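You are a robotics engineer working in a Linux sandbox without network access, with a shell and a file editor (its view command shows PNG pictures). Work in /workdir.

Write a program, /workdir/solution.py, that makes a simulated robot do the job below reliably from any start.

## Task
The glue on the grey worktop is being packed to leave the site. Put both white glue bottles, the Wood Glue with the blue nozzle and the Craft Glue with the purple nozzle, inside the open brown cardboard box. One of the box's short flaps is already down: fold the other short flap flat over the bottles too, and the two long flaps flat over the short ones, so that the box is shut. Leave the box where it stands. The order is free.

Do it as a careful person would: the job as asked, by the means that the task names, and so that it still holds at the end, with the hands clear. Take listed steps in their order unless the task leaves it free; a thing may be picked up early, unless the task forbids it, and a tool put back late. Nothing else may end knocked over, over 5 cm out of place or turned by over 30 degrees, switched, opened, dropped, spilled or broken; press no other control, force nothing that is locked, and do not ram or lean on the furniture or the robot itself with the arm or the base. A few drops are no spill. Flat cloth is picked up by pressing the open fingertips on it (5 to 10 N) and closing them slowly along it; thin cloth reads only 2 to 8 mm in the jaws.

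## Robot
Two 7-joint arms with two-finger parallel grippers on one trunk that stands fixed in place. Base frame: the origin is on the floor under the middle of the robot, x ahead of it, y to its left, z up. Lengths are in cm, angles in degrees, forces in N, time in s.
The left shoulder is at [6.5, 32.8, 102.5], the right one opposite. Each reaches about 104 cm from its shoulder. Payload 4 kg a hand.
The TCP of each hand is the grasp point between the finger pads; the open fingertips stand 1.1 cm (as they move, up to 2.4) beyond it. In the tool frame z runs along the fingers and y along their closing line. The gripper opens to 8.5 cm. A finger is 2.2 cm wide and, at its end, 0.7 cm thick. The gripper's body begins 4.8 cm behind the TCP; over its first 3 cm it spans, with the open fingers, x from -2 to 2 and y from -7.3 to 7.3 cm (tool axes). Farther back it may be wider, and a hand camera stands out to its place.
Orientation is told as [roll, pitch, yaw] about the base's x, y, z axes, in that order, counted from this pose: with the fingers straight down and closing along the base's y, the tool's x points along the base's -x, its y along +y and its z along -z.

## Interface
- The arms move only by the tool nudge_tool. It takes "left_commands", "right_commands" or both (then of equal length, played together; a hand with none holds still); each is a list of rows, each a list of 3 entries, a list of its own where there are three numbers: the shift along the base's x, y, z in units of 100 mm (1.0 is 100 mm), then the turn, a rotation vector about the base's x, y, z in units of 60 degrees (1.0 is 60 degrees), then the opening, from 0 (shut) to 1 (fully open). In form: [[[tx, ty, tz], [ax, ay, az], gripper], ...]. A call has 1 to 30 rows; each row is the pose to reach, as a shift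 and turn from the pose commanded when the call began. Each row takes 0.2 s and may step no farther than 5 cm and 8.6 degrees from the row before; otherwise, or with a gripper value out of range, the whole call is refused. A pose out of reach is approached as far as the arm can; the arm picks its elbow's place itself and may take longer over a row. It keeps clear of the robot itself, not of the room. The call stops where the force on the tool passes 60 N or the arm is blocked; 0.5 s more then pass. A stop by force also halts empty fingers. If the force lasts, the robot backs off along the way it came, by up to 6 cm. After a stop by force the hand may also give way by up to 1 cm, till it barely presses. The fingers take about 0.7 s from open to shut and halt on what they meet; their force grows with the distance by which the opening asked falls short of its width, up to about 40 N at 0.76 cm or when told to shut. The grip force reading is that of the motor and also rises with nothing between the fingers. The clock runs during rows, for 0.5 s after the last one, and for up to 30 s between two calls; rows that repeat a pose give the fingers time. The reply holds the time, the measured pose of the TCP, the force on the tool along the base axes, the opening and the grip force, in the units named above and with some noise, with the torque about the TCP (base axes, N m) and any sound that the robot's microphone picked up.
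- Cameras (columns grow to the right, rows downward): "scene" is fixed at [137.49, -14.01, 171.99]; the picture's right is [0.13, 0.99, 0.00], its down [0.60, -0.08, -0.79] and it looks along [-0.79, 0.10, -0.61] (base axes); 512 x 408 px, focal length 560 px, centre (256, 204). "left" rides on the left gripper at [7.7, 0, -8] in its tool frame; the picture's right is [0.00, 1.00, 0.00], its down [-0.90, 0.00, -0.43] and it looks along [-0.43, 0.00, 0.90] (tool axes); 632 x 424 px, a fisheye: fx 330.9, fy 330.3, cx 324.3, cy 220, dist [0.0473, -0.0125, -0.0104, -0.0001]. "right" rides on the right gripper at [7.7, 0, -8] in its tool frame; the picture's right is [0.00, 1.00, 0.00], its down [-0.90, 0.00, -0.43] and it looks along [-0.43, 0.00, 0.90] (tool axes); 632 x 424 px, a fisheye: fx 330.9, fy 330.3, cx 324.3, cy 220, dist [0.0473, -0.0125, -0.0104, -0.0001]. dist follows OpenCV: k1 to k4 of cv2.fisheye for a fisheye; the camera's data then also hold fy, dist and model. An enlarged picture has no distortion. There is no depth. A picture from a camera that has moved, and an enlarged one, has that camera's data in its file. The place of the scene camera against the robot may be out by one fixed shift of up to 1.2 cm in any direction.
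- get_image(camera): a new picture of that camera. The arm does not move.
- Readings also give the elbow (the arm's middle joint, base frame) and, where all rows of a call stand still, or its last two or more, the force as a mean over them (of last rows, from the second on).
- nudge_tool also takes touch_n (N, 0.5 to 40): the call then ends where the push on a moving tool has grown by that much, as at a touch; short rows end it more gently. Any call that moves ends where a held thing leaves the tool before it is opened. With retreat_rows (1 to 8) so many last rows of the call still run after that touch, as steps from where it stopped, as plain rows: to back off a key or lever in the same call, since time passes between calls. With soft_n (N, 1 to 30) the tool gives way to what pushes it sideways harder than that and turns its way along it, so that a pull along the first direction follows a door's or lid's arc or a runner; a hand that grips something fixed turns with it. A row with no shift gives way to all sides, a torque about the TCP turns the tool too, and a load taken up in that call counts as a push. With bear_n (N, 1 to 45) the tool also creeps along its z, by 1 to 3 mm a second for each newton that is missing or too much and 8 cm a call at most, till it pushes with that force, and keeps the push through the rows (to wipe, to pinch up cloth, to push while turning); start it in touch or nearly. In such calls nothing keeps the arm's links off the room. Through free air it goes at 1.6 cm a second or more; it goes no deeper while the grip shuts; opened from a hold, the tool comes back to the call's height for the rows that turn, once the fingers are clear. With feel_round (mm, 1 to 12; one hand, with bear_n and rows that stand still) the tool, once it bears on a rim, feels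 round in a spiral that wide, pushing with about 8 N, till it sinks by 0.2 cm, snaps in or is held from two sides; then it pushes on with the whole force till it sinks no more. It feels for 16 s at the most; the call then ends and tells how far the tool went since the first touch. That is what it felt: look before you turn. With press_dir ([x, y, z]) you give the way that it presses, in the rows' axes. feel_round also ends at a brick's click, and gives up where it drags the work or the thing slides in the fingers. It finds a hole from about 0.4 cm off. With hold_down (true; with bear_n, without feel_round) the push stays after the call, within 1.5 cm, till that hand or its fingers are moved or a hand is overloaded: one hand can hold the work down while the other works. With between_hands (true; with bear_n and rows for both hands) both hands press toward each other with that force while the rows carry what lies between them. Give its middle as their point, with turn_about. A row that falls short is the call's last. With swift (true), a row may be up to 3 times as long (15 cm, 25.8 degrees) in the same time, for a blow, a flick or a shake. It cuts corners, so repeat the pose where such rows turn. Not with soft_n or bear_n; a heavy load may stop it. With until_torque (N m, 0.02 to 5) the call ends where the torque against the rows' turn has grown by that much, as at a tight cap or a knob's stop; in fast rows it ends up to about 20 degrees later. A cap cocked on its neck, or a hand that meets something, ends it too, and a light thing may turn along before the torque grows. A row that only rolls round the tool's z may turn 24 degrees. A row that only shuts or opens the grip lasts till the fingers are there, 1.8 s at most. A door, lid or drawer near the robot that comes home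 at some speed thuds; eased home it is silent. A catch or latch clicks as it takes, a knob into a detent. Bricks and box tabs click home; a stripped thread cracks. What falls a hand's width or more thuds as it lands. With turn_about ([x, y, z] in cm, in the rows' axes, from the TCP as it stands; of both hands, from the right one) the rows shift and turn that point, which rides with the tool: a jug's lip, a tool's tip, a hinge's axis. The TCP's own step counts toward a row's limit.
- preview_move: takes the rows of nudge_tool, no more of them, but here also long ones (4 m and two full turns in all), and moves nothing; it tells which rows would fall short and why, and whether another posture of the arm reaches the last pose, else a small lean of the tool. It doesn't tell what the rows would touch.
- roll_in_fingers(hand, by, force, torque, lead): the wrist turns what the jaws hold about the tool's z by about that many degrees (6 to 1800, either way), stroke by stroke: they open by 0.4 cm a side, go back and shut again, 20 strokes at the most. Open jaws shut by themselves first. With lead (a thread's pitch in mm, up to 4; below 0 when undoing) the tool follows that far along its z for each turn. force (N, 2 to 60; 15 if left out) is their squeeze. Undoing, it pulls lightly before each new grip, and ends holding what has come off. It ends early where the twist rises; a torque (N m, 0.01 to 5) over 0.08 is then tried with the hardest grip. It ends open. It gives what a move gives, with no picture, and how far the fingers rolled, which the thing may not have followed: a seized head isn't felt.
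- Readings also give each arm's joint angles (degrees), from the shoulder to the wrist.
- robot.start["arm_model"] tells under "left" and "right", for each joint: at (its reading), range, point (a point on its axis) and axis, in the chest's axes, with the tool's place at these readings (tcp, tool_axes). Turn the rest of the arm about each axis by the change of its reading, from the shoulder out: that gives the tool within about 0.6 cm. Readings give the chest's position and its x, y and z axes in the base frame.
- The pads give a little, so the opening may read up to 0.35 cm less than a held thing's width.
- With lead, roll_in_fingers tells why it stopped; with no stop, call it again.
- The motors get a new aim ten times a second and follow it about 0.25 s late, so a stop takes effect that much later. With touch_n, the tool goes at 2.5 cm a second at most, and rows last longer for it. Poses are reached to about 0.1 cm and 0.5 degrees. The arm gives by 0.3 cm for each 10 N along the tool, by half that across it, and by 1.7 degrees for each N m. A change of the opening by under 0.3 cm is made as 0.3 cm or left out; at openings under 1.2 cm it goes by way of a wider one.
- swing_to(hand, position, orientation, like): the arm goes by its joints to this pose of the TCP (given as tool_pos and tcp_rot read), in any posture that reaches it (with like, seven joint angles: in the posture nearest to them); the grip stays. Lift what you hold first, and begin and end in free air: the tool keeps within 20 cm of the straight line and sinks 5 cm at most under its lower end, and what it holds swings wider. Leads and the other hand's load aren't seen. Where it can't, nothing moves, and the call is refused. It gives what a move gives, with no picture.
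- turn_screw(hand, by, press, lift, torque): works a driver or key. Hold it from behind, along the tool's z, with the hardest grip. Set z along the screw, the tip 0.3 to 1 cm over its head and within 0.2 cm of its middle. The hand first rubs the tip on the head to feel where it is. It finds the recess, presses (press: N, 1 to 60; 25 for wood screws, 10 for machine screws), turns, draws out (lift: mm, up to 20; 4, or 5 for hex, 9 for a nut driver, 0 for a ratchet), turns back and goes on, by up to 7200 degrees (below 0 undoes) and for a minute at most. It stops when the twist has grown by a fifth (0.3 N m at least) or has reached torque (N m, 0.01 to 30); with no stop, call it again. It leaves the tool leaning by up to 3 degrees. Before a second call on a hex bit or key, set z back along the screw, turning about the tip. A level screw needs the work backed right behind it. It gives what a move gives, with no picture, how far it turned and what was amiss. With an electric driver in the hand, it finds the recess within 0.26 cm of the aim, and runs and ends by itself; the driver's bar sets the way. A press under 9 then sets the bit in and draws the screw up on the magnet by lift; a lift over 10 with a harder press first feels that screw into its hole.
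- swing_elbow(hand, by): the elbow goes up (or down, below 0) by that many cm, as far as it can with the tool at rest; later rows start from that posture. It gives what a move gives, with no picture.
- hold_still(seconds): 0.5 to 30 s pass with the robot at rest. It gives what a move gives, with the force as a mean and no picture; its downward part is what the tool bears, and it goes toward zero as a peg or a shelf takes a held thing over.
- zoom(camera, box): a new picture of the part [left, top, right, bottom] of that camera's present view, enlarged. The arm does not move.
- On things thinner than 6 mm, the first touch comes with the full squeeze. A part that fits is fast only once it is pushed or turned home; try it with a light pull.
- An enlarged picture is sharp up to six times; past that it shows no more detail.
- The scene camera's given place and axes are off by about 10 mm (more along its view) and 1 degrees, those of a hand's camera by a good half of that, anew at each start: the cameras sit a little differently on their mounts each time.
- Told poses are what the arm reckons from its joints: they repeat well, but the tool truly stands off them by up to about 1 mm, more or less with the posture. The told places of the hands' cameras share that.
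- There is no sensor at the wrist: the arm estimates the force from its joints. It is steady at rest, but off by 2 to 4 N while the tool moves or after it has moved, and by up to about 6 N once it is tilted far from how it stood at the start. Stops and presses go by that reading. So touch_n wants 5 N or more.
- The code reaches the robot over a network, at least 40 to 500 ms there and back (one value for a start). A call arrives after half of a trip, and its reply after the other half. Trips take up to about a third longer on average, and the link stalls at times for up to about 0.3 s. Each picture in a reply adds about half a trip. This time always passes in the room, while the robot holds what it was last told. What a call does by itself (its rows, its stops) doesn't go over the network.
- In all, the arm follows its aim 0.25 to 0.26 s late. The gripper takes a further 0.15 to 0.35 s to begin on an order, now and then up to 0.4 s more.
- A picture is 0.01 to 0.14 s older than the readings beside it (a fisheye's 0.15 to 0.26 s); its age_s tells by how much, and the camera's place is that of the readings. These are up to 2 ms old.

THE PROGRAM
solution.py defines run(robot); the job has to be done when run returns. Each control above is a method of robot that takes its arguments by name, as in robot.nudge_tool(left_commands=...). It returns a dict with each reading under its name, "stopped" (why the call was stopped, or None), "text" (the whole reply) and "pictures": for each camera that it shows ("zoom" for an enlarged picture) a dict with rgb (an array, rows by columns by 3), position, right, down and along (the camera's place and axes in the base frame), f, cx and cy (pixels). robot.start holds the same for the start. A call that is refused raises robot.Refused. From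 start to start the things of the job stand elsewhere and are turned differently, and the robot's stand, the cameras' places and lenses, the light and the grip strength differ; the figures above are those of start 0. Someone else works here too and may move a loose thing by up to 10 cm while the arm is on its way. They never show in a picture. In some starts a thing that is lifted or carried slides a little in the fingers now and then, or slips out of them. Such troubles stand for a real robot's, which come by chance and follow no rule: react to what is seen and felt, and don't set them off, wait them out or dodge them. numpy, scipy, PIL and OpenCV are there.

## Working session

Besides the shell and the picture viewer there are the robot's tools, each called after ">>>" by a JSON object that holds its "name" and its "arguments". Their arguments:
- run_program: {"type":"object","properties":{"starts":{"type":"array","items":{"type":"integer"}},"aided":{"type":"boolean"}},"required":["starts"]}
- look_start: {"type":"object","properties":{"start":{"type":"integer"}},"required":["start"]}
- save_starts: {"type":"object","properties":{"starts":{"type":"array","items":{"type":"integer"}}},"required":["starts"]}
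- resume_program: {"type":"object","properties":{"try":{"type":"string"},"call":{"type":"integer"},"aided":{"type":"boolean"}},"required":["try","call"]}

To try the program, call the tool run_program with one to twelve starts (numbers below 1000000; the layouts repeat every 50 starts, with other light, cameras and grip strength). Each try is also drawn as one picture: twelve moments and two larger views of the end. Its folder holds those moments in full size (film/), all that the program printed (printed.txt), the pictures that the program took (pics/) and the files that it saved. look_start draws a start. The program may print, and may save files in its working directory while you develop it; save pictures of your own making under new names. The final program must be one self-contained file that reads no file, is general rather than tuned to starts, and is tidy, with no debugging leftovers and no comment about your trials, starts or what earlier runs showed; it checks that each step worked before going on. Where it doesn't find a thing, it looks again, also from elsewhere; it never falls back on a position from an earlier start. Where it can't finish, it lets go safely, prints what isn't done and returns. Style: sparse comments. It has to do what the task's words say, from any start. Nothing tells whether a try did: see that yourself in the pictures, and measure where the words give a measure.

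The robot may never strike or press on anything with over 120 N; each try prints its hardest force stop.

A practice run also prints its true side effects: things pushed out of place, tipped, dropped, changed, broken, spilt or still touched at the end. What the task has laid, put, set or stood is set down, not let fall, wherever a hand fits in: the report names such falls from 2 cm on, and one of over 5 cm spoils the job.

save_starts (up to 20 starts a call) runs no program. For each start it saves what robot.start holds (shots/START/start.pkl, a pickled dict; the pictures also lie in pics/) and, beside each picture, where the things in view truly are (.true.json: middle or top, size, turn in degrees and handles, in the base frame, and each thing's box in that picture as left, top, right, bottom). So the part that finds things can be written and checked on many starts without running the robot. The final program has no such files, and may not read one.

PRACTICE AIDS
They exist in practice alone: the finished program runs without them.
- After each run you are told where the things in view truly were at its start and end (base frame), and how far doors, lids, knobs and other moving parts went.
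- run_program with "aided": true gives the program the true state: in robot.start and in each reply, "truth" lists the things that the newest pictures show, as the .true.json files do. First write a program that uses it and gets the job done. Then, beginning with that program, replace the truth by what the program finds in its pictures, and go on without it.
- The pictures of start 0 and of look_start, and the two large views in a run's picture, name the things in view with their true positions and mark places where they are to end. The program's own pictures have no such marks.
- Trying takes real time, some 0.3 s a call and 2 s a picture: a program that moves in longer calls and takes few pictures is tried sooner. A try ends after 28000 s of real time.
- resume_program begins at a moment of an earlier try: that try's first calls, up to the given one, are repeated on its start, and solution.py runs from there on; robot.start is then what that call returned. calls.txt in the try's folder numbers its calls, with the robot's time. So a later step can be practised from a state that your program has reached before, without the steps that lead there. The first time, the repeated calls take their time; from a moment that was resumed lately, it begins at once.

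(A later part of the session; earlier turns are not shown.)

```bash
cd /workdir/dev; cat p4_robot.py p5_job.py
```

```text
# ---------------------------------------------------------------- hands and eyes

class Hands:
    """The robot's controls, with the arms' state kept up to date."""

    def __init__(self, robot):
        self.robot = robot
        self.arms = [Arm(robot.start, hand) for hand in HANDS]
        self.asked = dict.fromkeys(HANDS, 1.0)

    def call(self, control, **arguments):
        try:
            reply = getattr(self.robot, control)(**arguments)
        except self.robot.Refused as refusal:
            raise Trouble(f"{control} was refused: {refusal}")
        for arm in self.arms:
            arm.read(reply)
        return reply

    def play(self, arm, keys, cm=3.0, degrees=6.0, **options):
        """Moves through the key poses and settles; gives why the arm stopped, or None."""
        poses = finely(np.vstack([arm.pose, keys]), cm, degrees)
        for part in np.array_split(poses, -(-len(poses) // 29)):
            part = np.vstack([part, part[-1]])
            shifts = (part - arm.pose)[:, :3] / 10
            turns = Rotation.from_matrix(axes_of(part) @ axes_of(arm.pose).T).as_rotvec(degrees=True) / 60
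            rows = [[shift, turn, self.asked[arm.hand]] for shift, turn in zip(shifts.tolist(), turns.tolist())]
            stop = self.call("nudge_tool", **{arm.hand + "_commands": rows}, **options)["stopped"]
            arm.pose = pose_of(arm.pose[:3], axes_of(arm.pose), part[np.argmin(gaps_to(arm.pose, part, 1.0, 2.5))])
            if stop or gaps_to(arm.pose, part[-1], 1.0, 2.5) > 1:
                return stop or "it fell short"
        return None

    def must_play(self, arm, keys, **options):
        stop = self.play(arm, keys, **options)
        if stop:
            raise Trouble(f"{arm.hand} arm: {stop}")

    def lower(self, arm, height, beyond):
        """Straight down to a touch that is expected at this height."""
        goal = np.r_[arm.pose[:2], height - beyond, arm.pose[3:]]
        for _ in range(4):
            before = arm.pose[2]
            self.play(arm, goal, cm=0.2, touch_n=5)
            # a stop well above that height may be no more than a waver of the force reading
            if arm.pose[2] < height + 0.8 or before - arm.pose[2] < 0.4:
                return

    def grip(self, arm, width):
        self.asked[arm.hand] = width / FULL_OPENING
        if abs(width - arm.width) > 0.2:
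            self.call("nudge_tool", **{arm.hand + "_commands": [[[0, 0, 0], [0, 0, 0], self.asked[arm.hand]]] * 2})

    def holding(self, arm):
        return self.asked[arm.hand] == 0 and arm.width > 0.4

    def swing(self, arm, q):
        """Goes by the joints, in steps short enough to stay on the straight way."""
        steps = int(np.degrees(np.abs(q - arm.q).max()) / 70) + 1
        for like in between(np.array([arm.q, q]), [steps]):
            tcp, axes = (v[0] for v in arm.forward(like[None])[:2])
            told = Rotation.from_matrix(axes @ FINGERS_DOWN).as_euler("xyz", degrees=True)
            stop = self.call("swing_to", hand=arm.hand, position=tcp.tolist(), orientation=told.tolist(),
                             like=np.degrees(like).tolist())["stopped"]
            arm.pose = pose_of(arm.pose[:3], axes_of(arm.pose))
            if stop:
                raise Trouble(f"{arm.hand} arm: {stop}")


class Eyes:
    """The cameras, and what they have shown of the box and the worktop."""

    def __init__(self, hands):
        self.hands = hands
        self.mounts = {camera: np.zeros(6) for camera in CAMERAS}
        self.box, self.worktop = None, Worktop()

    def take(self, arm=None):
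        camera = arm.hand if arm else "scene"
        picture = self.hands.robot.get_image(camera=camera)["pictures"][camera]
        spheres = np.vstack([other.spheres() for other in self.hands.arms])
        apart = np.linalg.norm(spheres[:, :3] - picture["position"], axis=1) > spheres[:, 3] + 1.5
        return View(picture, camera, self.mounts, spheres[apart])

    def find_box(self, views):
        share, box = search_box(views, Box(0, 0, 0), (55, 0), 70, np.arange(0, 360, 10.0), ["scene"])
        if share > 0.45:
            self.box = box
        return share > 0.45

    def calibrate(self, views):
        """Fits the box and the cameras' mounts together; tells whether every view agrees."""
        self.box = fit_box(views, self.box, np.array([4, 4, 4, 1, 1, 1, 0.1]), (30, 20, 14, 9, 6, 4, 3, 3), CAMERAS)
        return all(found > 0.45 * expected - 8 for found, expected in (agreement([view], self.box) for view in views))

    def map_worktop(self, pair, bottles):
        known = World(self.box, [capsule for bottle in bottles for capsule in bottle.capsules()])
        self.worktop.add(stereo_points(*pair, self.box, bottles), known)

    def follow_box(self, views):
        """Keeps the box up to date; tells whether it and its flaps were where they were thought to be."""
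        before = self.box
        expected = agreement(views, before)[1]

        def consider(box):
            box = fit_box(views, box, np.array([1, 1, 2, 3, 3, 3, 0.1]), (9, 6, 4, 3))
            if merit(views, box) > merit(views, self.box) + 5 + 0.04 * expected:
                self.box = box

        consider(before)
        if agreement(views, self.box)[0] < 0.65 * expected:
            consider(search_box(views, before, before.origin, 14, before.yaw + np.arange(-30, 31, 6.0))[1] or before)
        for flap in range(3):
            tried = [self.box.with_angle(flap, angle) for angle in np.arange(FLAT, FULLY_OPEN + 1, 3)]
            best = max(tried, key=lambda box: merit(views, box, [flap], 5))
            if abs(best.angles[flap] - self.box.angles[flap]) > 4:
                consider(best)
        change = np.abs(self.box.values() - before.values())
        return change[:2].max() < 0.7 and change[2] < 2 and change[3:].max() < 5


# ---------------------------------------------------------------- the job

class Job:
    def __init__(self, robot):
        self.hands = Hands(robot)
        self.eyes = Eyes(self.hands)
        self.arms = self.hands.arms
        self.rng = np.random.default_rng(1)
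        self.bottles = {}
        self.unsure = set(BOTTLES)
        self.evidence = {}

    @property
    def box(self):
        return self.eyes.box

    def packed(self, name):
        bottle = self.bottles.get(name)
        return bottle is not None and self.box.holds(np.array([bottle.at(4.0), bottle.cap])).all()

    def world(self, arm, without=None):
        capsules = [(np.array([0, 0, 60.0]), np.array([0, 0, 220.0]), 6.0)]
        capsules += [c for other in self.arms if other is not arm for c in other.capsules()]
        capsules += [c for name, bottle in self.bottles.items() if name != without for c in bottle.capsules()]
        return World(self.box, capsules, self.eyes.worktop)

    # ------------------------------------------------------------ getting about

    def ready_pose(self, arm):
        heading = arm.side * max(arm.side * heading_of(self.box.origin - arm.shoulder) + 35, 12)
        return np.r_[(arm.shoulder + 42 * level(heading))[:2], WORKTOP + 49, heading, 58, 0]

    def unfold(self):
        for arm in self.arms:
            for q in plan_unfolding(arm, self.world(arm), self.ready_pose(arm), self.rng):
                self.hands.swing(arm, q)

    def travel(self, arm, goal):
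        keys = plan_transit(arm, self.world(arm), goal, self.rng)
        if keys is not None:
            self.hands.must_play(arm, keys[1:])
        return keys is not None

    def rest(self, *arms):
        """Back to the ready pose, with the elbow up."""
        for arm in arms:
            goal = self.ready_pose(arm)
            if gaps_to(arm.pose, goal, 4.0, 10.0) < 1:
                continue
            for _ in range(4):
                if self.travel(arm, goal):
                    break
                self.hands.play(arm, shifted(backed(arm.pose, 3.0), 2 * UP), touch_n=8)
            else:
                raise Trouble(f"{arm.hand} arm: no clear way back")
            roomy = arm.roomy_posture(goal)
            if np.degrees(np.abs(roomy - arm.q).max()) > 20:
                self.hands.swing(arm, roomy)

    def go(self, arm, goal):
        self.rest(*(other for other in self.arms if other is not arm))
        if not self.travel(arm, goal):
            self.rest(arm)
            if not self.travel(arm, goal):
                raise Trouble(f"{arm.hand} arm: no clear way")

    def look(self, arms, target, distance, **wish):
        """Views of the target, by whichever of these arms gets the best; none where neither gets any."""
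        plans = [(*plan_view(arm, self.world(arm), target, self.rng, distance, **wish), arm) for arm in arms]
        poses, _, arm = min(plans, key=lambda plan: plan[1])
        views = []
        for pose in poses:
            self.go(arm, pose)
            views.append(self.eyes.take(arm))
        return views

    # ------------------------------------------------------------ knowing the box

    def find_box(self):
        for arm in self.arms:
            self.hands.play(arm, shifted(arm.pose, 11 * UP))
        if self.eyes.find_box([self.eyes.take()]):
            return
        for arm in self.arms:
            self.hands.must_play(arm, shifted(arm.pose, 8 * UP))
            self.hands.must_play(arm, pose_of(arm.pose[:3], axes_of(np.r_[0, 0, 0, -35 * arm.side, 50, 180]), arm.pose))
            if self.eyes.find_box([self.eyes.take(), self.eyes.take(arm)]):
                return
        raise Trouble("the box was not found")

    def views_of_box(self):
        views = []
        for arm in self.arms:
            for distance, pitch, aside, roll in ((56, 42, -25, 0), (50, 28, 0, 35), (52, 45, 15, -35)):
                views += self.look([arm], self.box.place(0.0, 0.0, 20.0), distance, pitch=pitch,
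                                   aside=arm.side * aside, roll=arm.side * roll)
        self.rest(*self.arms)
        return views + [self.eyes.take()]

    def measure_box(self):
        for _ in range(3):
            views = self.views_of_box()
            if self.eyes.calibrate(views):
                return views
            self.eyes.mounts.update({camera: np.zeros(6) for camera in CAMERAS})
            self.eyes.find_box(views[::-1])
        raise Trouble("the views of the box do not agree")

    def check_box(self, *views):
        return self.eyes.follow_box([self.eyes.take(), *views])

    def review_box(self):
        self.rest(*self.arms)
        if not self.check_box():
            self.eyes.follow_box(self.views_of_box()[::-1])

    # ------------------------------------------------------------ knowing the bottles

    def hunting_places(self, near):
        inside = [(11, 7), (11, -7), (-3, 7), (-3, -7), (-13, 0)]
        around = [(u, v) for u in (-32, 0, 32) for v in (-27, 0, 27) if u or v]
        farther = 58 * level(np.arange(0.0, 360, 45))[:, :2]
        places = self.box.place(*np.vstack([inside, around, farther]).T, 8.0)
        places = places[np.linalg.norm(places[:, :2], axis=1) < 110]
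        return sorted(places, key=lambda place: np.linalg.norm(place - near))

    def locate(self, name):
        """Confirms a bottle's place from close by, hunting round and inside the box if need be."""
        last = [self.bottles[name].cap] if name in self.bottles else []
        views = [self.eyes.take()]
        for wish in ({"pitch": 32}, {"pitch": 50, "aside": 35}, {"pitch": 15, "aside": -35}):
            places, tried = self.hunting_places(last[0] if last else self.box.origin), []
            while len(tried) < 20:
                hints = [bottle.cap for _, bottle in sightings(name, views, self.box)[:2]]
                fresh = [p for p in last + hints + places if all(np.linalg.norm((p - q)[:2]) > 8 for q in tried)]
                if not fresh:
                    break
                tried.append(fresh[0])
                target = np.r_[fresh[0][:2], max(fresh[0][2], WORKTOP + 9)]
                views = self.look(self.arms, target, 38, baseline=5.0, **wish)
                self.check_box(*views)
                found = sightings(name, views, self.box)
                if found and found[0][0] > 1.0:
                    self.bottles[name], self.evidence[name] = found[0][1], views
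                    self.eyes.map_worktop(views, self.bottles.values())
                    return True
        return False

    def glance(self, name, arm, expected):
        """Checks with the hand's camera that a bottle is where it is expected, and refines its place."""
        view = self.eyes.take(arm)
        if not view.shows(expected.cap, self.box) and not expected.standing():
            return expected

        def at_the_place(views):
            bottles = (bottle for _, bottle in sightings(name, views, self.box))
            return next((b for b in bottles if np.linalg.norm(b.cap - expected.cap) < 2.0
                         and angle_between(b.axis, expected.axis) < 30), None)

        seen = at_the_place([view])
        if seen is None:
            self.unsure.add(name)
            return None
        if not seen.standing():
            self.evidence[name].append(view)
            seen = at_the_place(self.evidence[name]) or seen
        self.bottles[name] = seen
        return seen

    # ------------------------------------------------------------ planning the bottles' ways

    def carries(self, name, bottle, extra=(), uprights=(True, False), **options):
        arms = [arm for arm in self.arms if np.linalg.norm(bottle.cap - arm.shoulder) < 104]
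        ways = [(True, False)] if bottle.standing() else [(up, flip) for up in uprights for flip in (False, True)]
        return [Carry(arm, self.world(arm, name).plus(extra), bottle, upright=upright, flip=flip, **options)
                for arm in arms or self.arms for upright, flip in ways]

    def staging_spots(self, name):
        """Free spots from which a bottle is easily taken to the box, the nearest and easiest first."""
        bottle, box, worktop = self.bottles[name], self.box, self.eyes.worktop
        grid = np.arange(-100.0, 101, 3)
        spots = np.stack(np.broadcast_arrays(grid[:, None], grid, WORKTOP + CAP_HEIGHT), -1).reshape(-1, 3)
        spots = spots[worktop.free(spots) & (np.abs(box.local(spots)[:, :2]) > BOX_HALF + 5).any(1)]
        reaches = [np.linalg.norm(box.opening() - arm.shoulder) for arm in self.arms]
        effort = np.full(len(spots), np.inf)
        for arm, reach in zip(self.arms, reaches):
            near = np.linalg.norm(spots - arm.shoulder, axis=1) < 90
            if reach < min(reaches) + 12 and near.any():
                effort[near] = np.minimum(effort[near], grasp_effort(arm, self.world(arm, name), spots[near]))
        effort += np.linalg.norm((spots - bottle.cap)[:, :2], axis=1) / 5
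        effort += (np.maximum(16 - worktop.from_edge(spots), 0) / 6) ** 2
        for _ in range(8):
            if np.isfinite(effort).any():
                spot = spots[np.argmin(effort)]
                effort[np.linalg.norm(spots - spot, axis=1) < 6.5] = np.inf
                yield box.local(spot)[:2]

    def plan_staging(self, name, direct):
        """A move on the worktop that stands the bottle within easier reach, or at least lays it nearer."""
        bottle, options = self.bottles[name], []
        for upright in (True,) if bottle.standing() else (True, False):
            for spot in self.staging_spots(name):
                move = best_of(self.carries(name, bottle, uprights=[upright], favoured=spot, into_box=False), self.rng, 450)
                if move.fault < 1:
                    then = best_of(self.carries(name, move.delivered()), self.rng, 600)
                    if rank(then) < rank(direct) - 3:
                        options.append((move.cost + rank(then), move))
                    if then.fault < 0.8 and move.fault < 0.9:
                        break
            if options:
                return min(options, key=lambda option: option[0])[1]
        return None

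    def plan_pair(self, direct):
        """The first bottle's way into the box, chosen to leave room for the second."""
        options = []
        for first, second in (list(direct), list(direct)[::-1]):
            like = direct[first]
            for favoured in ((-2, -8), (-2, 8), (13, -8), (13, 8)):
                plan = Carry(like.arm, like.world, like.bottle, np.array(favoured), True, like.upright, like.flip)
                if plan.solve(self.rng, 450):
                    then = best_of(self.carries(second, self.bottles[second], plan.delivered().capsules()), self.rng, 450)
                    plan.favoured = plan.values[2:4].copy()
                    if plan.solve(self.rng, 0):
                        options.append((plan.cost + rank(then), first, plan))
            if options and min(option[0] for option in options) < 9:
                break
        return min(options, key=lambda option: option[0])[1:] if options else None

    def plan_next(self, names):
        """Which bottle to move next and how, or None."""
        direct = {name: best_of(self.carries(name, self.bottles[name]), self.rng, 1200) for name in names}
        for name, plan in direct.items():
            if plan.fault > 0.9 or plan.cost > 12:
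                staging = self.plan_staging(name, plan)
                if staging:
                    return name, staging
        direct = {name: plan for name, plan in direct.items() if plan.fault < 1}
        choice = self.plan_pair(direct) if len(direct) > 1 else None
        return choice or min(direct.items(), key=lambda item: item[1].cost, default=None)

    # ------------------------------------------------------------ moving the bottles

    def close_in(self, name, plan):
        """Brings the open hand round the bottle, looking on the way; False if things have moved."""
        arm = plan.arm
        self.hands.grip(arm, plan.open_width)
        self.go(arm, backed(plan.path()[0], plan.STANDOFF))
        if not self.check_box():
            return False
        for distance in (4.5, 0.0, 0.0):
            seen = self.glance(name, arm, plan.bottle)
            if seen is None:
                self.hands.must_play(arm, backed(plan.path()[0], plan.STANDOFF))
                return False
            plan.bottle = seen
            goal = backed(plan.path()[0], distance)
            if gaps_to(arm.pose, goal, 0.3, 4.0) > 1:
                self.hands.must_play(arm, goal, cm=1.5, **({} if plan.by_cap else {"touch_n": 10}))
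        return True

    def carry(self, name, plan, trail):
        """Takes the held bottle to just over its place; gives the height at which it will touch down."""
        arm, hands = plan.arm, self.hands
        keys, slide, stops = list(plan.path()[1:]), 0.0, 0
        while len(keys) > 1:
            care = {"touch_n": 12} if len(keys) < 4 else {}
            stop = hands.play(arm, shifted(keys[0], slide * UP), cm=1.5, degrees=3.0, **care)
            if stop:
                hands.call("hold_still", seconds=1.0)
            if not hands.holding(arm):
                return None
            view, held = self.eyes.take(arm), plan.bottle_at(arm.pose)
            seen = held_bottle(name, view, self.box, held, axes_of(arm.pose)[:, 1])
            slide = max(held.cap[2] - seen.cap[2], 0.0) if seen and plan.by_cap else slide
            if len(trail) == 1 and (slide > 1.2 or arm.width < plan.least_width):
                raise Trouble(f"the {name} was gripped badly")
            if stop and gaps_to(arm.pose, shifted(keys[0], slide * UP), 1.5, 4.0) > 1:
                stops += 1
            else:
                trail.append(arm.pose)
                keys.pop(0)
            if plan.into_box and len(keys) > 2 and not self.check_box(view) or stop and stops == 2:
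                plan.world, plan.bottle, plan.holding = self.world(arm, name), seen or held, arm.pose
                if not plan.solve(self.rng, 1200):
                    raise Trouble(f"no way on with the {name}")
                keys, slide = list(plan.path()[1:]), 0.0
            if stops > 2:
                raise Trouble(f"the {name} met something on its way")
        return keys[0][2] + slide

    def fetch(self, name, plan):
        arm, hands = plan.arm, self.hands
        if not self.close_in(name, plan):
            return
        hands.grip(arm, 0.0)
        trail = [arm.pose]
        try:
            height = self.carry(name, plan, trail)
        except Trouble:
            height = trail[0][2]
            hands.play(arm, trail[:0:-1] or arm.pose, cm=1.5, degrees=3.0)
        set_down = hands.holding(arm)
        if set_down:
            hands.lower(arm, height, 3.0)
        self.bottles[name], self.evidence[name] = plan.bottle_at(arm.pose), []
        hands.grip(arm, plan.open_width)
        if set_down:
            hands.must_play(arm, backed(arm.pose, 6.0), cm=1.5)
        if not set_down or self.glance(name, arm, self.bottles[name]) is None:
            self.expect_fall(name)

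    def expect_fall(self, name):
        """The bottle is somewhere below where it was last held, and may have hit the other."""
        below = np.r_[self.bottles[name].at(7.0)[:2], WORKTOP + CAP_HEIGHT]
        self.bottles[name] = Bottle(below)
        self.unsure |= {other for other, bottle in self.bottles.items() if np.linalg.norm((bottle.cap - below)[:2]) < 25}

    def pack(self):
        setbacks = 0
        for _ in range(20):
            try:
                self.review_box()
                for name in sorted(self.unsure):
                    if not self.locate(name) and not self.packed(name):
                        self.bottles.pop(name, None)
                    self.unsure.remove(name)
                names = [name for name in self.bottles if not self.packed(name)]
                if not names:
                    return
                self.clear_opening(range(3))
                self.rest(*self.arms)
                choice = self.plan_next(names)
                if choice is None:
                    raise Trouble(f"no way found for the {' or the '.join(names)}")
                self.fetch(*choice)
            except Trouble:
                setbacks += 1
                if setbacks > 4:
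                    raise
                self.unsure |= {name for name in self.bottles if not self.packed(name)}

    # ------------------------------------------------------------ flaps

    def strokes(self, flap, last, fingers=(0,), box=None):
        plans = []
        for arm in self.arms:
            world = self.world(arm)
            world.box = box or world.box
            plans += [Stroke(arm, world, flap, last, finger) for finger in fingers]
        return best_of(plans, self.rng, 1200)

    def plan_fold(self, flap):
        """The next stroke toward getting this flap flat."""
        whole, angle = self.strokes(flap, FLAT), self.box.angles[flap]
        if whole.cost < 3.5 and whole.fault < 1 or angle < -50:
            return whole
        part = self.strokes(flap, min(-20.0, angle - 30), (0, 1, -1))
        best = min(whole, part, key=rank)
        if flap == 0 and rank(best) > 4.5:
            for other in (1, 2):
                if self.box.angles[other] < WIDE_OPEN - 5:
                    easier = self.strokes(0, part.last, (0, 1, -1), self.box.with_angle(other, WIDE_OPEN))
                    if rank(easier) < 0.75 * rank(best):
                        opener = self.strokes(other, WIDE_OPEN)
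                        if opener.fault < 1:
                            return opener
        return best

    def push(self, stroke):
        """Makes the stroke and looks at what it did."""
        if stroke.fault >= 1:
            raise Trouble(f"no way found to turn the {FLAP_NAMES[stroke.flap]}")
        arm, hands, poses = stroke.arm, self.hands, stroke.path()
        hands.grip(arm, stroke.width)
        self.go(arm, poses[0])
        if not self.check_box(self.eyes.take(arm)):
            return
        if stroke.last > FLAT:
            hands.must_play(arm, poses[1:], cm=1.2)
        else:
            hands.must_play(arm, np.vstack([poses[1:-3], shifted(poses[-2], UP)]), cm=1.2)
            hands.lower(arm, poses[-2, 2], 1.0)
            hands.must_play(arm, shifted(arm.pose, 4 * UP))
        self.eyes.box = self.box.with_angle(stroke.flap, stroke.last)
        self.check_box(*self.look([arm], self.box.place(0.0, 0.0, 22.0), 50, pitch=42))

    def clear_opening(self, flaps):
        """Opens again any of these flaps that has been knocked in."""
        for flap in flaps:
            if self.box.angles[flap] < 0:
                self.rest(*self.arms)
                self.push(self.strokes(flap, 35.0, (0, 1, -1)))

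    def open_flaps(self):
        """The flaps still to fold, in order: the short one, then the nearer long one."""
        longs = sorted((1, 2), key=lambda flap: np.linalg.norm(self.box.flap_frame(flap, np.float64(0))[0][:2]))
        return [flap for flap in [0] + longs if self.box.angles[flap] > FLAT + 4]

    def shut(self):
        setbacks = 0
        for _ in range(16):
            try:
                self.review_box()
                flaps = self.open_flaps()
                if not flaps:
                    return
                if flaps[0] == 0:
                    self.clear_opening((1, 2))
                self.push(self.plan_fold(flaps[0]))
            except Trouble:
                setbacks += 1
                if setbacks > 4:
                    raise

    # ------------------------------------------------------------ the whole

    def work(self):
        self.find_box()
        self.unfold()
        views = self.measure_box()
        for name in BOTTLES:
            self.bottles.update((name, bottle) for _, bottle in sightings(name, views, self.box)[:1])
        self.pack()
        if all(map(self.packed, BOTTLES)):
            self.shut()
        self.rest(*self.arms)

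    def left_undone(self):
        if self.box is None:
            return ["nothing is packed"]
        return ([f"the {name} is not in the box" for name in BOTTLES if not self.packed(name)]
                + [f"the {FLAP_NAMES[flap]} is not folded flat" for flap in self.open_flaps()])


def run(robot):
    job = Job(robot)
    try:
        job.work()
    except Trouble as trouble:
        print(f"Stopped: {trouble}.")
    undone = job.left_undone()
    print("Not done: " + "; ".join(undone) + "." if undone else "Both bottles are in the box and it is shut.")
```

```bash
cd /workdir/dev; cat debug.py common.py mock.py; ls ../runs | tail -20; ls ../shots | wc -l
```

```text
# ======== development only
import pickle,time,sys,traceback
np.set_printoptions(precision=1,suppress=True,linewidth=250)
D=dict(t=0,truth={},rec=[],job=None,T0=time.time(),brief=[]); LOG=open('log.txt','w')
def log(*a,brief=False):
    s=' '.join(('%.2f'%x if isinstance(x,(float,np.floating)) else str(x)) for x in a); LOG.write('[%.0f] %s\n'%(D['t'],s)); LOG.flush()
    if brief: D['brief'].append(s)
def tb(b):
    T=[t for t in D.get('T',[]) if t['name']=='glue bottle']
    if not T or b is None: return ''
    t=min(T,key=lambda t:np.linalg.norm(t['centre']-b.at(8.75))); return 'err%s tilt%s/%.0f yaw%s/%.0f'%(b.at(8.75)-t['centre'],t.get('tilt'),angle_between(b.axis,UP),t.get('yaw'),heading_of(b.axis))
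def bs(b): return 'None' if b is None else '%s%s'%(b.cap,'' if b.axis[2]>.999 else (b.axis*100).round().astype(int))
def wrap_(owner,name,after=None,before=None):
    f=getattr(owner,name) if owner else globals()[name]
    def w(*a,**k):
        if before: before(*a,**k)
        r=f(*a,**k)
        if after: after(r,*a,**k)
        return r
    setattr(owner,name,w) if owner else globals().__setitem__(name,w)
def on_call(r,s,control,**k):
    D['t']=r.get('time_s',D['t']); D['n']=D.get('n',0)+1
    if control!='get_image': D['reply']=r
    if control=='get_image':
        cam=k['camera']; D['T']=r.get('truth',[]); J=D['job']; f=sys._getframe(2); names=[]
        while f and len(names)<3:
            if f.f_code.co_name not in('w','<listcomp>','take'): names.append(f.f_code.co_name)
            f=f.f_back
        D['rec'].append(dict(cam=cam,caller='/'.join(names),truth=D['T'],reply={a:b for a,b in D['reply'].items() if a not in('pictures','truth','text')},pic={a:b for a,b in r['pictures'][cam].items() if a!='rgb'},
            box=J.box and J.box.values(),mounts={c:m.copy() for c,m in J.eyes.mounts.items()},bottles={n:(b.cap,b.axis) for n,b in J.bottles.items()}))
        pickle.dump(D['rec'],open('rec.pkl','wb'))
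    if r.get('stopped') and not('as much as was asked' in r['stopped'] and k.get('touch_n')==5): log('STOP',r['stopped'][:110],'call',D['n'],brief=True)
wrap_(Hands,'call',on_call)
wrap_(Hands,'play',lambda r,s,arm,keys,**k: r=='it fell short' and log('SHORT',arm.pose,np.atleast_2d(keys)[-1],np.degrees(arm.q),brief=True))
wrap_(Hands,'lower',lambda r,s,arm,h,b: log(' lowered to',arm.pose[2]-h,'w',arm.width))
wrap_(Hands,'grip',lambda r,s,arm,w: w==0 and log(' grip',arm.width,'call',D['n']))
wrap_(Trouble,'__init__',lambda r,s,m: log('TROUBLE',m,'call',D.get('n'),brief=True))
def boxerr(box):
    T=D.get('T',[]); b=[t for t in T if t['name']=='cardboard box']
    return '' if not b or box is None else 'true %s %s %s'%(b[0]['centre'][:2],b[0]['yaw'],[t['now'] for t in T if 'flap' in t['name']])
wrap_(Eyes,'find_box',lambda r,s,v: log('find_box',r,s.box and s.box.values(),boxerr(s.box)))
wrap_(Eyes,'calibrate',lambda r,s,v: log('calibrate',r,s.box.values(),boxerr(s.box),[round(float(f/(e+.01)),2) for f,e in(agreement([x],s.box) for x in v)],brief=not r))
wrap_(Eyes,'follow_box',lambda r,s,v: (not r or np.any(D['b0']!=s.box.values())) and log('BOX' if not r else 'box',len(v),D['b0'],'>',s.box.values(),boxerr(s.box),brief=not r),lambda s,v: D.__setitem__('b0',s.box.values()))
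wrap_(None,'sightings',lambda r,n,v,box: log('  sight',n[0],len(v),'pic',len(D['rec']),' '.join('%.1f%s'%(s,bs(b)) for s,b in r[:3]),tb(r[0][1]) if r else ''))
wrap_(None,'held_bottle',lambda r,n,v,box,e,c: log('  held','None' if r is None else r.cap-e.cap,tb(r),'exp',tb(e)))
wrap_(Job,'locate',lambda r,s,n: log('located',n,r,bs(s.bottles.get(n)),brief=not r or not s.bottles[n].standing()))
wrap_(Job,'glance',lambda r,s,n,arm,e: r is None and log('GONE',n[0],bs(e),'pic',len(D['rec']),brief=True))
wrap_(Job,'fetch',lambda r,s,n,p: log('left',n[0],bs(s.bottles.get(n)),'packed',s.packed(n)),
      lambda s,n,p: (log('%s%s%s%s:%.0f/%.2f'%(n[0],p.arm.hand[0],'' if p.by_cap else '-up' if p.upright else '-lie','' if p.into_box else '-STAGE',p.cost,p.fault),brief=True),log(' keys','call',D['n'],str(p.path().round().astype(int)).replace('\n',''))))
wrap_(Job,'push',None,lambda s,p: (log('f%d%s%s>%.0f:%.2f'%(p.flap,p.arm.hand[0],'*'*abs(p.finger),p.last,p.fault),brief=True),log(' call',D['n'],p.values[:5])))
wrap_(Job,'__init__',lambda r,s,robot: D.__setitem__('job',s))
_run=run
class Proxy:
    def __init__(s,r): s.r=r; D['reply']=r.start
    def __getattr__(s,k): return getattr(s.r,k)
    def get_image(s,camera): r=s.r.get_image(camera=camera); on_call(r,None,'get_image',camera=camera); return r
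def run(robot):
    robot=Proxy(robot)
    try: _run(robot)
    except Exception: log(traceback.format_exc(),brief=True)
    print('%.0fs/%.0fs'%(D['t'],time.time()-D['T0']),' | '.join(D['brief']))
import json,pickle,sys,time,os
os.environ.setdefault('OPENBLAS_NUM_THREADS','1')
import numpy as np
np.set_printoptions(precision=1,suppress=True,linewidth=200)
def load(parts):
    g={}
    for p in parts: exec(compile(open(f'/workdir/dev/{p}.py').read(),p,'exec'),g)
    return g
def start(i): return pickle.load(open(f'/workdir/shots/{i}/start.pkl','rb'))
def truth(i):
    T={}
    for c in ['scene','left','right']:
        for t in json.load(open(f'/workdir/shots/{i}/pics/000_{c}.true.json'))['things']: T[(t['name'],tuple(t['centre']))]=t
    T=list(T.values()); box=[t for t in T if t['name']=='cardboard box'][0]
    bs=sorted([t for t in T if t['name']=='glue bottle'],key=lambda t:-np.arctan2(t['centre'][1],t['centre'][0]))
    return (box['centre'][0],box['centre'][1],box['yaw']),[(b['centre'][0],b['centre'][1],b['yaw']) for b in bs]
import glob,cv2
def records(run):
    rec=pickle.load(open(f'/workdir/runs/{run}/rec.pkl','rb'))
    files=[f for f in sorted(glob.glob(f'/workdir/runs/{run}/pics/*.png')) if not os.path.basename(f).startswith('000')]
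    for r,f in zip(rec,files):
        assert r['cam'] in f
        r['file']=f; r['pic']=dict(r['pic'],rgb=cv2.imread(f)[:,:,::-1].copy())
    return rec[:len(files)]
def blockers(g,arms,cam,origin):
    S=np.vstack([a.spheres() for a in arms]); return S[np.linalg.norm(S[:,:3]-origin,axis=1)>S[:,3]+1.5]
def set_arms(g,arms,reply):
    for a in arms:
        a.q=np.radians(reply[a.hand+'_joint angles']); a.pose=g['pose_of'](np.array(reply[a.hand+'_tool_pos']),a.told_axes(reply)); a.width=min(8.5,max(0,reply[a.hand+'_gripper_width']))
def draw(g,v,box,out=None,sc=1):
    im=cv2.resize(v.rgb,None,fx=sc,fy=sc,interpolation=cv2.INTER_CUBIC); o=g['Outline'](v,box).match(3)
    for p,f in zip(o.pixels,o.found()): cv2.circle(im,tuple(((p+.5)*sc-.5).round().astype(int).tolist()),1,(0,255,0) if f>.5 else (255,0,0),-1)
    if out: cv2.imwrite(out,im[:,:,::-1])
    return im
RUNS=['007_start0','007_start2']+['008_start%d'%i for i in(6,17,23,25,29,44)]
def true_box(g,T,like=None):
    b=[t for t in T if t['name']=='cardboard box']
    if not b: return None
    b=b[0]; yaw=b['yaw']; ang=np.full(4,np.nan); ys=[]
    for t in T:
        if 'flap' in t['name']:
            h=g['heading_of'](np.array(t['pivot'])-b['centre']); k=np.argmin(np.abs(g['wrap'](h-yaw-g['FLAPS'][:,0]))); ang[k]=t['now']; ys.append(g['wrap'](h-yaw-g['FLAPS'][k,0]))
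    return np.r_[b['centre'][:2],yaw+(np.mean(ys) if ys else 0),ang]
def run_views(g,run):
    i=int(run.split('start')[1]); s=start(i); arms=[g['Arm'](s,h) for h in g['HANDS']]; M={c:np.zeros(6) for c in('scene','left','right')}
    p=s['pictures']['scene']; first=g['View'](p,'scene',M,blockers(g,arms,'scene',p['position'])); R=records(run)
    for r in R:
        set_arms(g,arms,r['reply']); r['view']=g['View'](r['pic'],r['cam'],M,blockers(g,arms,r['cam'],r['pic']['position'])); r['poses']={a.hand:a.pose.copy() for a in arms}
    return first,R,M
def calibrated(g,run):
    first,R,M=run_views(g,run); MS=('scene','left','right')
    sc,box=g['search_box']([first],g['Box'](0,0,0),(55,0),70,np.arange(0,360,10.),['scene'])
    V=[r['view'] for r in R if 'measure_box' in r['caller']]
    box=g['fit_box'](V,box,np.array([4,4,4,1,1,1,.1]),(30,20,14,9,6,4,3,3),MS)
    return first,R,M,V,box
def table_frame(i): return {17:-45.,25:45.}.get(i,0.)
def fake_worktop(g,i,box):
    W=g['Worktop'](); R=g['Box'](0,0,table_frame(i)); G=np.stack(np.meshgrid(np.arange(50,118,.5),np.arange(-62,95,.5),[0.]),-1).reshape(-1,3); P=[]
    def blk(x0,x1,y0,y1,h): G[(G[:,0]>x0)&(G[:,0]<x1)&(G[:,1]>y0)&(G[:,1]<y1),2]=h
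    for k in ((86,92,-51,-45,19),(97,103,-12,18,5),(91,105,15,20,4),(103,111,-40,-26,3),(63,75,54,78,3.5),(98,112,45,54,24),(92,108,64,74,26)):
        blk(*k)
        P.append(np.stack(np.meshgrid(np.arange(k[0],k[1],.7),np.arange(k[2],k[3],.7),np.arange(1,k[4],.7)),-1).reshape(-1,3))
    P=R.place(*np.vstack([G]+P).T); P=P[~box.holds(P)]; W.add(P,g['World'](box)); return W
def ready_arms(g,i,box):
    s=start(i); arms=[g['Arm'](s,h) for h in g['HANDS']]
    for arm in arms:
        h=arm.side*max(arm.side*g['heading_of'](box.origin-arm.shoulder)+35,12); arm.pose=np.r_[(arm.shoulder+42*g['level'](h))[:2],139,h,58,0]; arm.q=arm.roomy_posture(arm.pose)
    return arms
def why(g,plan,thr=.75):
    S=g['Score']; old=S.limit; out=[]
    def lim(s,e,room,w=1.):
        x=np.maximum(e/room,0); f=sys._getframe(1); nm=f.f_code.co_name; ln=f.f_lineno
        if nm=='keep_clear': ln='%d<%d'%(ln,f.f_back.f_lineno)
        if x.max()>thr: out.append('%s:%s %.2f@%s'%(nm[:6],ln,x.max(),tuple(int(k) for k in np.unravel_index(x.argmax(),x.shape)[1:])))
        old(s,e,room,w)
    S.limit=lim; plan.judge(plan.values[None]); S.limit=old; return '; '.join(out)
def edit(f,pairs):
    s=open(f).read()
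    for a,b in pairs:
        assert s.count(a)==1,(s.count(a),a)
        s=s.replace(a,b)
    open(f,'w').write(s)
"""kinematic mock: checks Job logic + planning on the 50 layouts; argv: slip prob, layouts"""
from common import *
import traceback
g=load(['p1_model','p2_plan','p3_view','p3_caps','p4_robot','p5_job']); globals().update(g)
class V:
    def __init__(s,arm): s.arm=arm; s.eye=arm.pose[:3]+axes_of(arm.pose)@[7.7,0,-8] if arm else np.array([137,-14,172.])
    def shows(s,p,box): return True
class R:
    class Refused(Exception): pass
    def __init__(s,i,p,seed):
        s.i=i; s.start=start(i); s.arms={h:Arm(s.start,h) for h in HANDS}; b,bs=truth(i); s.box=Box(*b); s.B={n:Bottle([*x[:2],104]) for n,x in zip(BOTTLES,bs)}
        s.held=None; s.t=0; s.p=p; s.rng=np.random.default_rng(seed+i); s.log=[]; s.cmd={h:(a.pose[:3].copy(),axes_of(a.pose)) for h,a in s.arms.items()}
    def reply(s,stop=None):
        r={'stopped':stop}
        for h,a in s.arms.items():
            p,A=(v[0] for v in a.forward(a.q[None])[:2]); r[h+'_tool_pos']=p; r[h+'_tcp_rot']=Rotation.from_matrix(A@FINGERS_DOWN).as_euler('xyz',degrees=True); r[h+'_joint angles']=np.degrees(a.q); r[h+'_gripper_width']=a.width
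        return r
    def hold_still(s,seconds): return s.reply()
    def swing_to(s,hand,position,orientation,like):
        a=s.arms[hand]; a.q=np.radians(like); s.cmd[hand]=tuple(v[0] for v in a.forward(a.q[None])[:2]); s.t+=2.5; return s.reply()
    def fall(s,n):
        f=s.B[n].at(7.); rng=s.rng; L=s.box.local(f); inside=(np.abs(L[:2])<BOX_HALF).all(); h=s.B[n].at(0.)[2]-90
        if s.B[n].standing() and h<5: s.B[n]=Bottle([*f[:2],104+.6*inside]); s.log.append('SLIP-stands'); return
        for k in range(500):
            d=level(rng.uniform(0,360)); mid=f+d*rng.uniform(0,1 if not s.B[n].standing() else 0)+d*rng.uniform(5,12)*(1 if s.B[n].standing() else .3)*(1+k/100); mid[2]=92.1+.6*inside; ax=level(heading_of(d)+rng.normal(0,25)); B=Bottle(mid+7*ax,ax)
            m=(np.abs(s.box.local(np.array([B.at(h) for h in(0,5,10,17)]))[:,:2])-BOX_HALF).max(1)
            if ((-m if inside else m)>[3.3,3.3,3.3,.5]).all() and Box(0,0,table_frame(s.i)).local(mid)[0]>52 and all(np.linalg.norm(o.at(2.)-B.at(x))>6.5 for m_,o in s.B.items() if m_!=n for x in(1,7,12)): break
        s.B[n]=B; v=mid-s.arms[s.held[1]].shoulder; s.log.append('SLIP-in' if inside else 'SLIP(r%.0f a%.0f gap%.0f)'%(np.hypot(*v[:2]),wrap(heading_of(ax)-heading_of(v)),(np.abs(s.box.local(mid)[:2])-BOX_HALF).max()))
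    def nudge_tool(s,touch_n=None,**kw):
        (k,rows),=kw.items(); h=k.split('_')[0]; a=s.arms[h]; p0,A0=s.cmd[h]; s.t+=.7; last=np.zeros(3),Rotation.identity(); assert len(rows)<=30
        for sh,tu,op in rows:
            rot=Rotation.from_rotvec(np.array(tu)*60,degrees=True); sh=np.array(sh)*10.
            assert np.linalg.norm(sh-last[0])<=5 and np.degrees((rot*last[1].inv()).magnitude())<=8.6; last=sh,rot
            p,A=p0+sh,rot.as_matrix()@A0; s.t+=.2
            for _ in range(3): a.q=np.clip(a.step(a.q[None],p,A[None])[0][0],*a.range.T)
            p,A=(v[0] for v in a.forward(a.q[None])[:2]); s.cmd[h]=p,A
            if op>0:
                a.width=op*8.5
                if s.held and s.held[1]==h:
                    b=s.B[s.held[0]]; z=.6*s.box.holds(b.cap); ok=b.axis[2]>.98 and abs(b.cap[2]-104-z)<.6 or abs(b.axis[2])<.15 and b.at(7.)[2]<93+z
                    if not ok: s.log.append('DROPPED %s %s'%(b.cap,b.axis))
                    s.B[s.held[0]]=Bottle([*b.cap[:2],104+z]) if b.standing() else Bottle([*b.cap[:2],92.1+z],b.axis*[1,1,0]); s.held=None
            elif not s.held and a.width>0:
                a.width=0
                for n,b in s.B.items():
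                    if np.linalg.norm(b.cap-p)<2.5 or np.linalg.norm(b.at(7.)-p)<2.5: s.held=(n,h,(b.cap-p)@A,b.axis@A); a.width=2.9 if b.standing() else 6.6; s.slip=s.t+s.rng.uniform(2,10) if s.rng.random()<s.p else 1e9
            if s.held and s.held[1]==h:
                n=s.held[0]; b=s.B[n]=Bottle(p+A@s.held[2],A@s.held[3])
                if s.t>s.slip: s.fall(n); s.held=None; a.width=0; return s.reply('left the tool')
                if touch_n and min(b.at(0.)[2],b.at(7.)[2]-2.1)<90+.6*s.box.holds(b.cap)+.1: return s.reply('touch')
            elif touch_n==5 and p[2]<115.5: return s.reply('touch')
        return s.reply()
def go(i,p,seed):
    r=R(i,p,seed); job=Job(r); E=job.eyes; t=time.time()
    E.take=lambda arm=None: V(arm); E.calibrate=lambda v: True; E.follow_box=lambda v: True; E.map_worktop=lambda *a: None
    def fb(v): E.box=r.box; E.worktop=fake_worktop(g,i,r.box); return True
    E.find_box=fb; g['held_bottle']=lambda n,*a: r.B[n]
    g['sightings']=lambda n,views,box: [(1.5,r.B[n])] if any(v.arm and np.linalg.norm(v.eye-r.B[n].cap)<(55 if len(views)<5 else 99) for v in views) else []
    of,op,ot=job.fetch,job.push,Trouble.__init__
    def fetch(n,p): r.log.append('%s%s:%s%s%.0f/%.2f'%(n[0],p.arm.hand[0],'' if p.by_cap else 'up' if p.upright else 'lie','' if p.into_box else 'STAGE',p.cost,p.fault)); of(n,p)
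    def push(s): r.log.append('f%d%s%s>%.0f:%.0f/%.2f'%(s.flap,s.arm.hand[0],'' if not s.finger else '*',s.last,s.cost,s.fault) if s.fault>.7 or s.last>-90 else 'f%d'%s.flap); op(s)
    job.fetch,job.push=fetch,push; Trouble.__init__=lambda s,m: r.log.append('T['+m+']')
    if os.environ.get('NOSHUT'): job.shut=lambda: None; job.open_flaps=lambda: []
    try: job.work()
    except Trouble: pass
    except Exception: traceback.print_exc()
    print(i,'FAIL' if job.left_undone() else 'ok','%.0fs/%.0f'%(r.t,time.time()-t),' '.join(r.log),flush=True); return job,r
if __name__=='__main__':
    for i in sys.argv[2:]: go(int(i),float(sys.argv[1]),int(os.environ.get('S',0)))
005_start21
006_start27
007_start0
007_start2
008_start17
008_start23
008_start25
008_start29
008_start44
008_start6
009_start23
010_start23
011_start50
011_start61
011_start73
011_start83
012_start50
012_start61
012_start73
012_start83
50
```

```bash
cd /workdir/runs/012_start83; ls; ls film | head -30; head -80 log.txt | cut -c1-260; head -90 calls.txt | cut -c1-120 | tail -50
```

```text
calls.txt
film
film.png
log.txt
pics
printed.txt
rec.pkl
solution.py
00_0s.png
01_269s.png
02_535s.png
03_640s.png
04_746s.png
05_799s.png
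06_868s.png
07_928s.png
08_955s.png
09_982s.png
10_1019s.png
11_1046s.png
[3] find_box True [ 74.3  15.4 273.5  29.8  44.7  45.2 -90. ] true [75.9, 17.6] -87.0 [30.1, 45.2, 45.2, -90.0]
[62] calibrate True [ 76.2  17.8 272.6  29.7  44.2  45.3 -90. ] true [75.9, 17.6] -87.0 [30.1, 45.2, 45.2, -90.0] [0.92, 0.98, 0.96, 0.95, 0.96, 0.97, 0.94]
[62]   sight W 7 pic 8 3.3[ 75.1  55.1 103.9] err[ 0.4  0.3 -0. ] tilt0/0 yaw153.0/0
[62]   sight C 7 pic 8 1.7[ 88.6 -26.  103.9] 1.7[ 88.6 -26.  103.9] err[ 0.3 -0.  -0.1] tilt0/0 yaw112.0/0
[62]   sight C 1 pic 10 0.4[ 88.6 -25.9 104. ] err[0.3 0.1 0. ] tilt0/0 yaw112.0/0
[68]   sight C 2 pic 13 2.2[ 88.5 -25.9 104.1] err[0.2 0.1 0.1] tilt0/0 yaw112.0/0
[68] located Craft Glue True [ 88.5 -25.9 104.1]
[68]   sight W 1 pic 14 0.5[ 75.   55.2 104. ] 0.1[ 92.  -58.1  92.5][-90 -43   3] err[0.3 0.4 0.1] tilt0/0 yaw153.0/0
[77]   sight W 2 pic 17 2.2[ 74.8  55.  104.1] err[0.1 0.2 0.1] tilt0/0 yaw153.0/0
[77] located Wood Glue True [ 74.8  55.  104.1]
[81] Wl:2/0.57
[81]  keys call 42 [[ 74  55 105  16  39   0] [ 74  55 108  16  39   0] [ 73  49 128  11  44   0] [ 68  26 136  -9  44   0] [ 74  12 126 -22  41   0] [ 83   7 108 -23  39   0] [ 83   7 106 -23  39   0]]
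[98]   sight W 1 pic 19 1.8[ 74.8  55.  104. ] err[0.1 0.2 0.1] tilt0/0 yaw153.0/0
[100]   sight W 1 pic 20 1.9[ 74.8  55.  104. ] 0.2[110.5  18.2  92.3][ 93 -38  -2] err[0.1 0.2 0.1] tilt0/0 yaw153.0/0
[102]   sight W 1 pic 21 1.9[ 74.8  55.1 104. ] err[0.1 0.3 0. ] tilt0/0 yaw153.0/0
[105]  grip 2.92 call 51
[106]   held [ 0.   0.2 -0.4] err[ 0.1  0.4 -0.4] tilt1/0 yaw153.0/47 exp err[ 0.1  0.1 -0.1] tilt1/0 yaw153.0/15
[110]   held [-0.2  0.2 -0.7] err[ 0.1  0.3 -0.3] tilt6/5 yaw147.0/-169 exp err[0.3 0.1 0.4] tilt6/5 yaw147.0/-169
[113] STOP stopped in row 6 (left hand): the held thing left the tool; the commanded pose is now the measured one call 58
[116] left W [ 72.6  42.3 104. ] packed False
[120]   sight W 1 pic 27 0.3[91.7 39.8 92.5][100  -2   1] 0.1[ 91.8 -58.1  92.4][-86 -52   2] err[ 0.2 -0.2 -0.7] tilt90/90 yaw84.0/-1
[124]   sight W 2 pic 30  
[124]   sight W 2 pic 30  
[129]   sight W 2 pic 33  
[129]   sight W 2 pic 33  
[139] box 3 [ 76.2  17.8 272.6  29.7  44.2  45.3 -90. ] > [ 76.1  17.6 272.4  30.6  44.3  45.9 -90. ] true [75.9, 17.5] -87.0 [30.0, 45.2, 45.2, -90.0]
[139]   sight W 2 pic 36  
[139]   sight W 2 pic 36  
[143]   sight W 2 pic 39  
[143]   sight W 2 pic 39  
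[154]   sight W 2 pic 42  
[154]   sight W 2 pic 42  
[160]   sight W 2 pic 45  
[160]   sight W 2 pic 45  
[167] box 3 [ 76.1  17.6 272.4  30.6  44.3  45.9 -90. ] > [ 76.3  17.6 272.5  28.9  43.8  44.8 -90. ] true [75.9, 17.5] -87.0 [30.0, 45.2, 45.2, -90.0]
[167]   sight W 2 pic 48  
[167]   sight W 2 pic 48  
[173] box 3 [ 76.3  17.6 272.5  28.9  43.8  44.8 -90. ] > [ 76.2  17.6 272.4  29.4  44.2  45.9 -90. ] true [75.9, 17.5] -87.0 [30.0, 45.2, 45.2, -90.0]
[173]   sight W 2 pic 51  
[173]   sight W 2 pic 51  
[178]   sight W 2 pic 54  
[178]   sight W 2 pic 54  
[183]   sight W 2 pic 57  
[183]   sight W 2 pic 57  
[191]   sight W 2 pic 60  
[191]   sight W 2 pic 60  
[200]   sight W 2 pic 63  
[200]   sight W 2 pic 63  
[210]   sight W 2 pic 66  
[210]   sight W 2 pic 66  
[219]   sight W 2 pic 69  
[219]   sight W 2 pic 69  
[226]   sight W 2 pic 72  
[226]   sight W 2 pic 72  
[235]   sight W 2 pic 75  
[235]   sight W 2 pic 75  
[249]   sight W 2 pic 78  
[249]   sight W 2 pic 78  
[249]   sight W 2 pic 78  
[258] box 3 [ 76.2  17.6 272.4  29.4  44.2  45.9 -90. ] > [ 76.2  17.7 272.5  29.4  44.4  45.2 -90. ] true [75.9, 17.5] -87.0 [30.0, 45.2, 45.2, -90.0]
[258]   sight W 2 pic 81  
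[258]   sight W 2 pic 81  
[264]   sight W 2 pic 84  
[264]   sight W 2 pic 84  
[268]   sight W 2 pic 87  
[268]   sight W 2 pic 87  
[274]   sight W 2 pic 90  
[274]   sight W 2 pic 90  
[281]   sight W 2 pic 93  
[281]   sight W 2 pic 93  
[287]   sight W 2 pic 96  
[287]   sight W 2 pic 96  
[300]   sight W 2 pic 99  
[300]   sight W 2 pic 99  
[305]   sight W 2 pic 102  
[305]   sight W 2 pic 102  
[316]   sight W 2 pic 105  
[316]   sight W 2 pic 105  
[321]   sight W 2 pic 108  
[321]   sight W 2 pic 108  
41 77.2 s get_image
42 80.6 s nudge_tool
43 94.7 s nudge_tool
44 98.0 s nudge_tool
45 98.1 s get_image
46 98.6 s get_image
47 100.5 s nudge_tool
48 100.7 s get_image
49 102.5 s nudge_tool
50 102.6 s get_image
51 104.6 s nudge_tool
52 105.8 s nudge_tool
53 106.0 s get_image
54 106.2 s get_image
55 110.5 s nudge_tool
56 110.7 s get_image
57 111.0 s get_image
58 113.0 s nudge_tool
59 114.7 s hold_still
60 116.5 s nudge_tool
61 119.6 s nudge_tool
62 119.8 s get_image
63 120.2 s get_image
64 122.8 s nudge_tool
65 123.0 s get_image
66 124.3 s nudge_tool
67 124.5 s get_image
68 124.7 s get_image
69 127.4 s nudge_tool
70 127.6 s get_image
71 128.9 s nudge_tool
72 129.1 s get_image
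73 129.3 s get_image
74 132.6 s nudge_tool
75 137.3 s nudge_tool
76 137.4 s get_image
77 138.8 s nudge_tool
78 138.9 s get_image
79 139.2 s get_image
80 141.8 s nudge_tool
81 142.0 s get_image
82 143.3 s nudge_tool
83 143.5 s get_image
84 143.8 s get_image
85 149.7 s nudge_tool
86 152.4 s nudge_tool
87 152.5 s get_image
88 153.9 s nudge_tool
89 154.0 s get_image
90 154.2 s get_image
```

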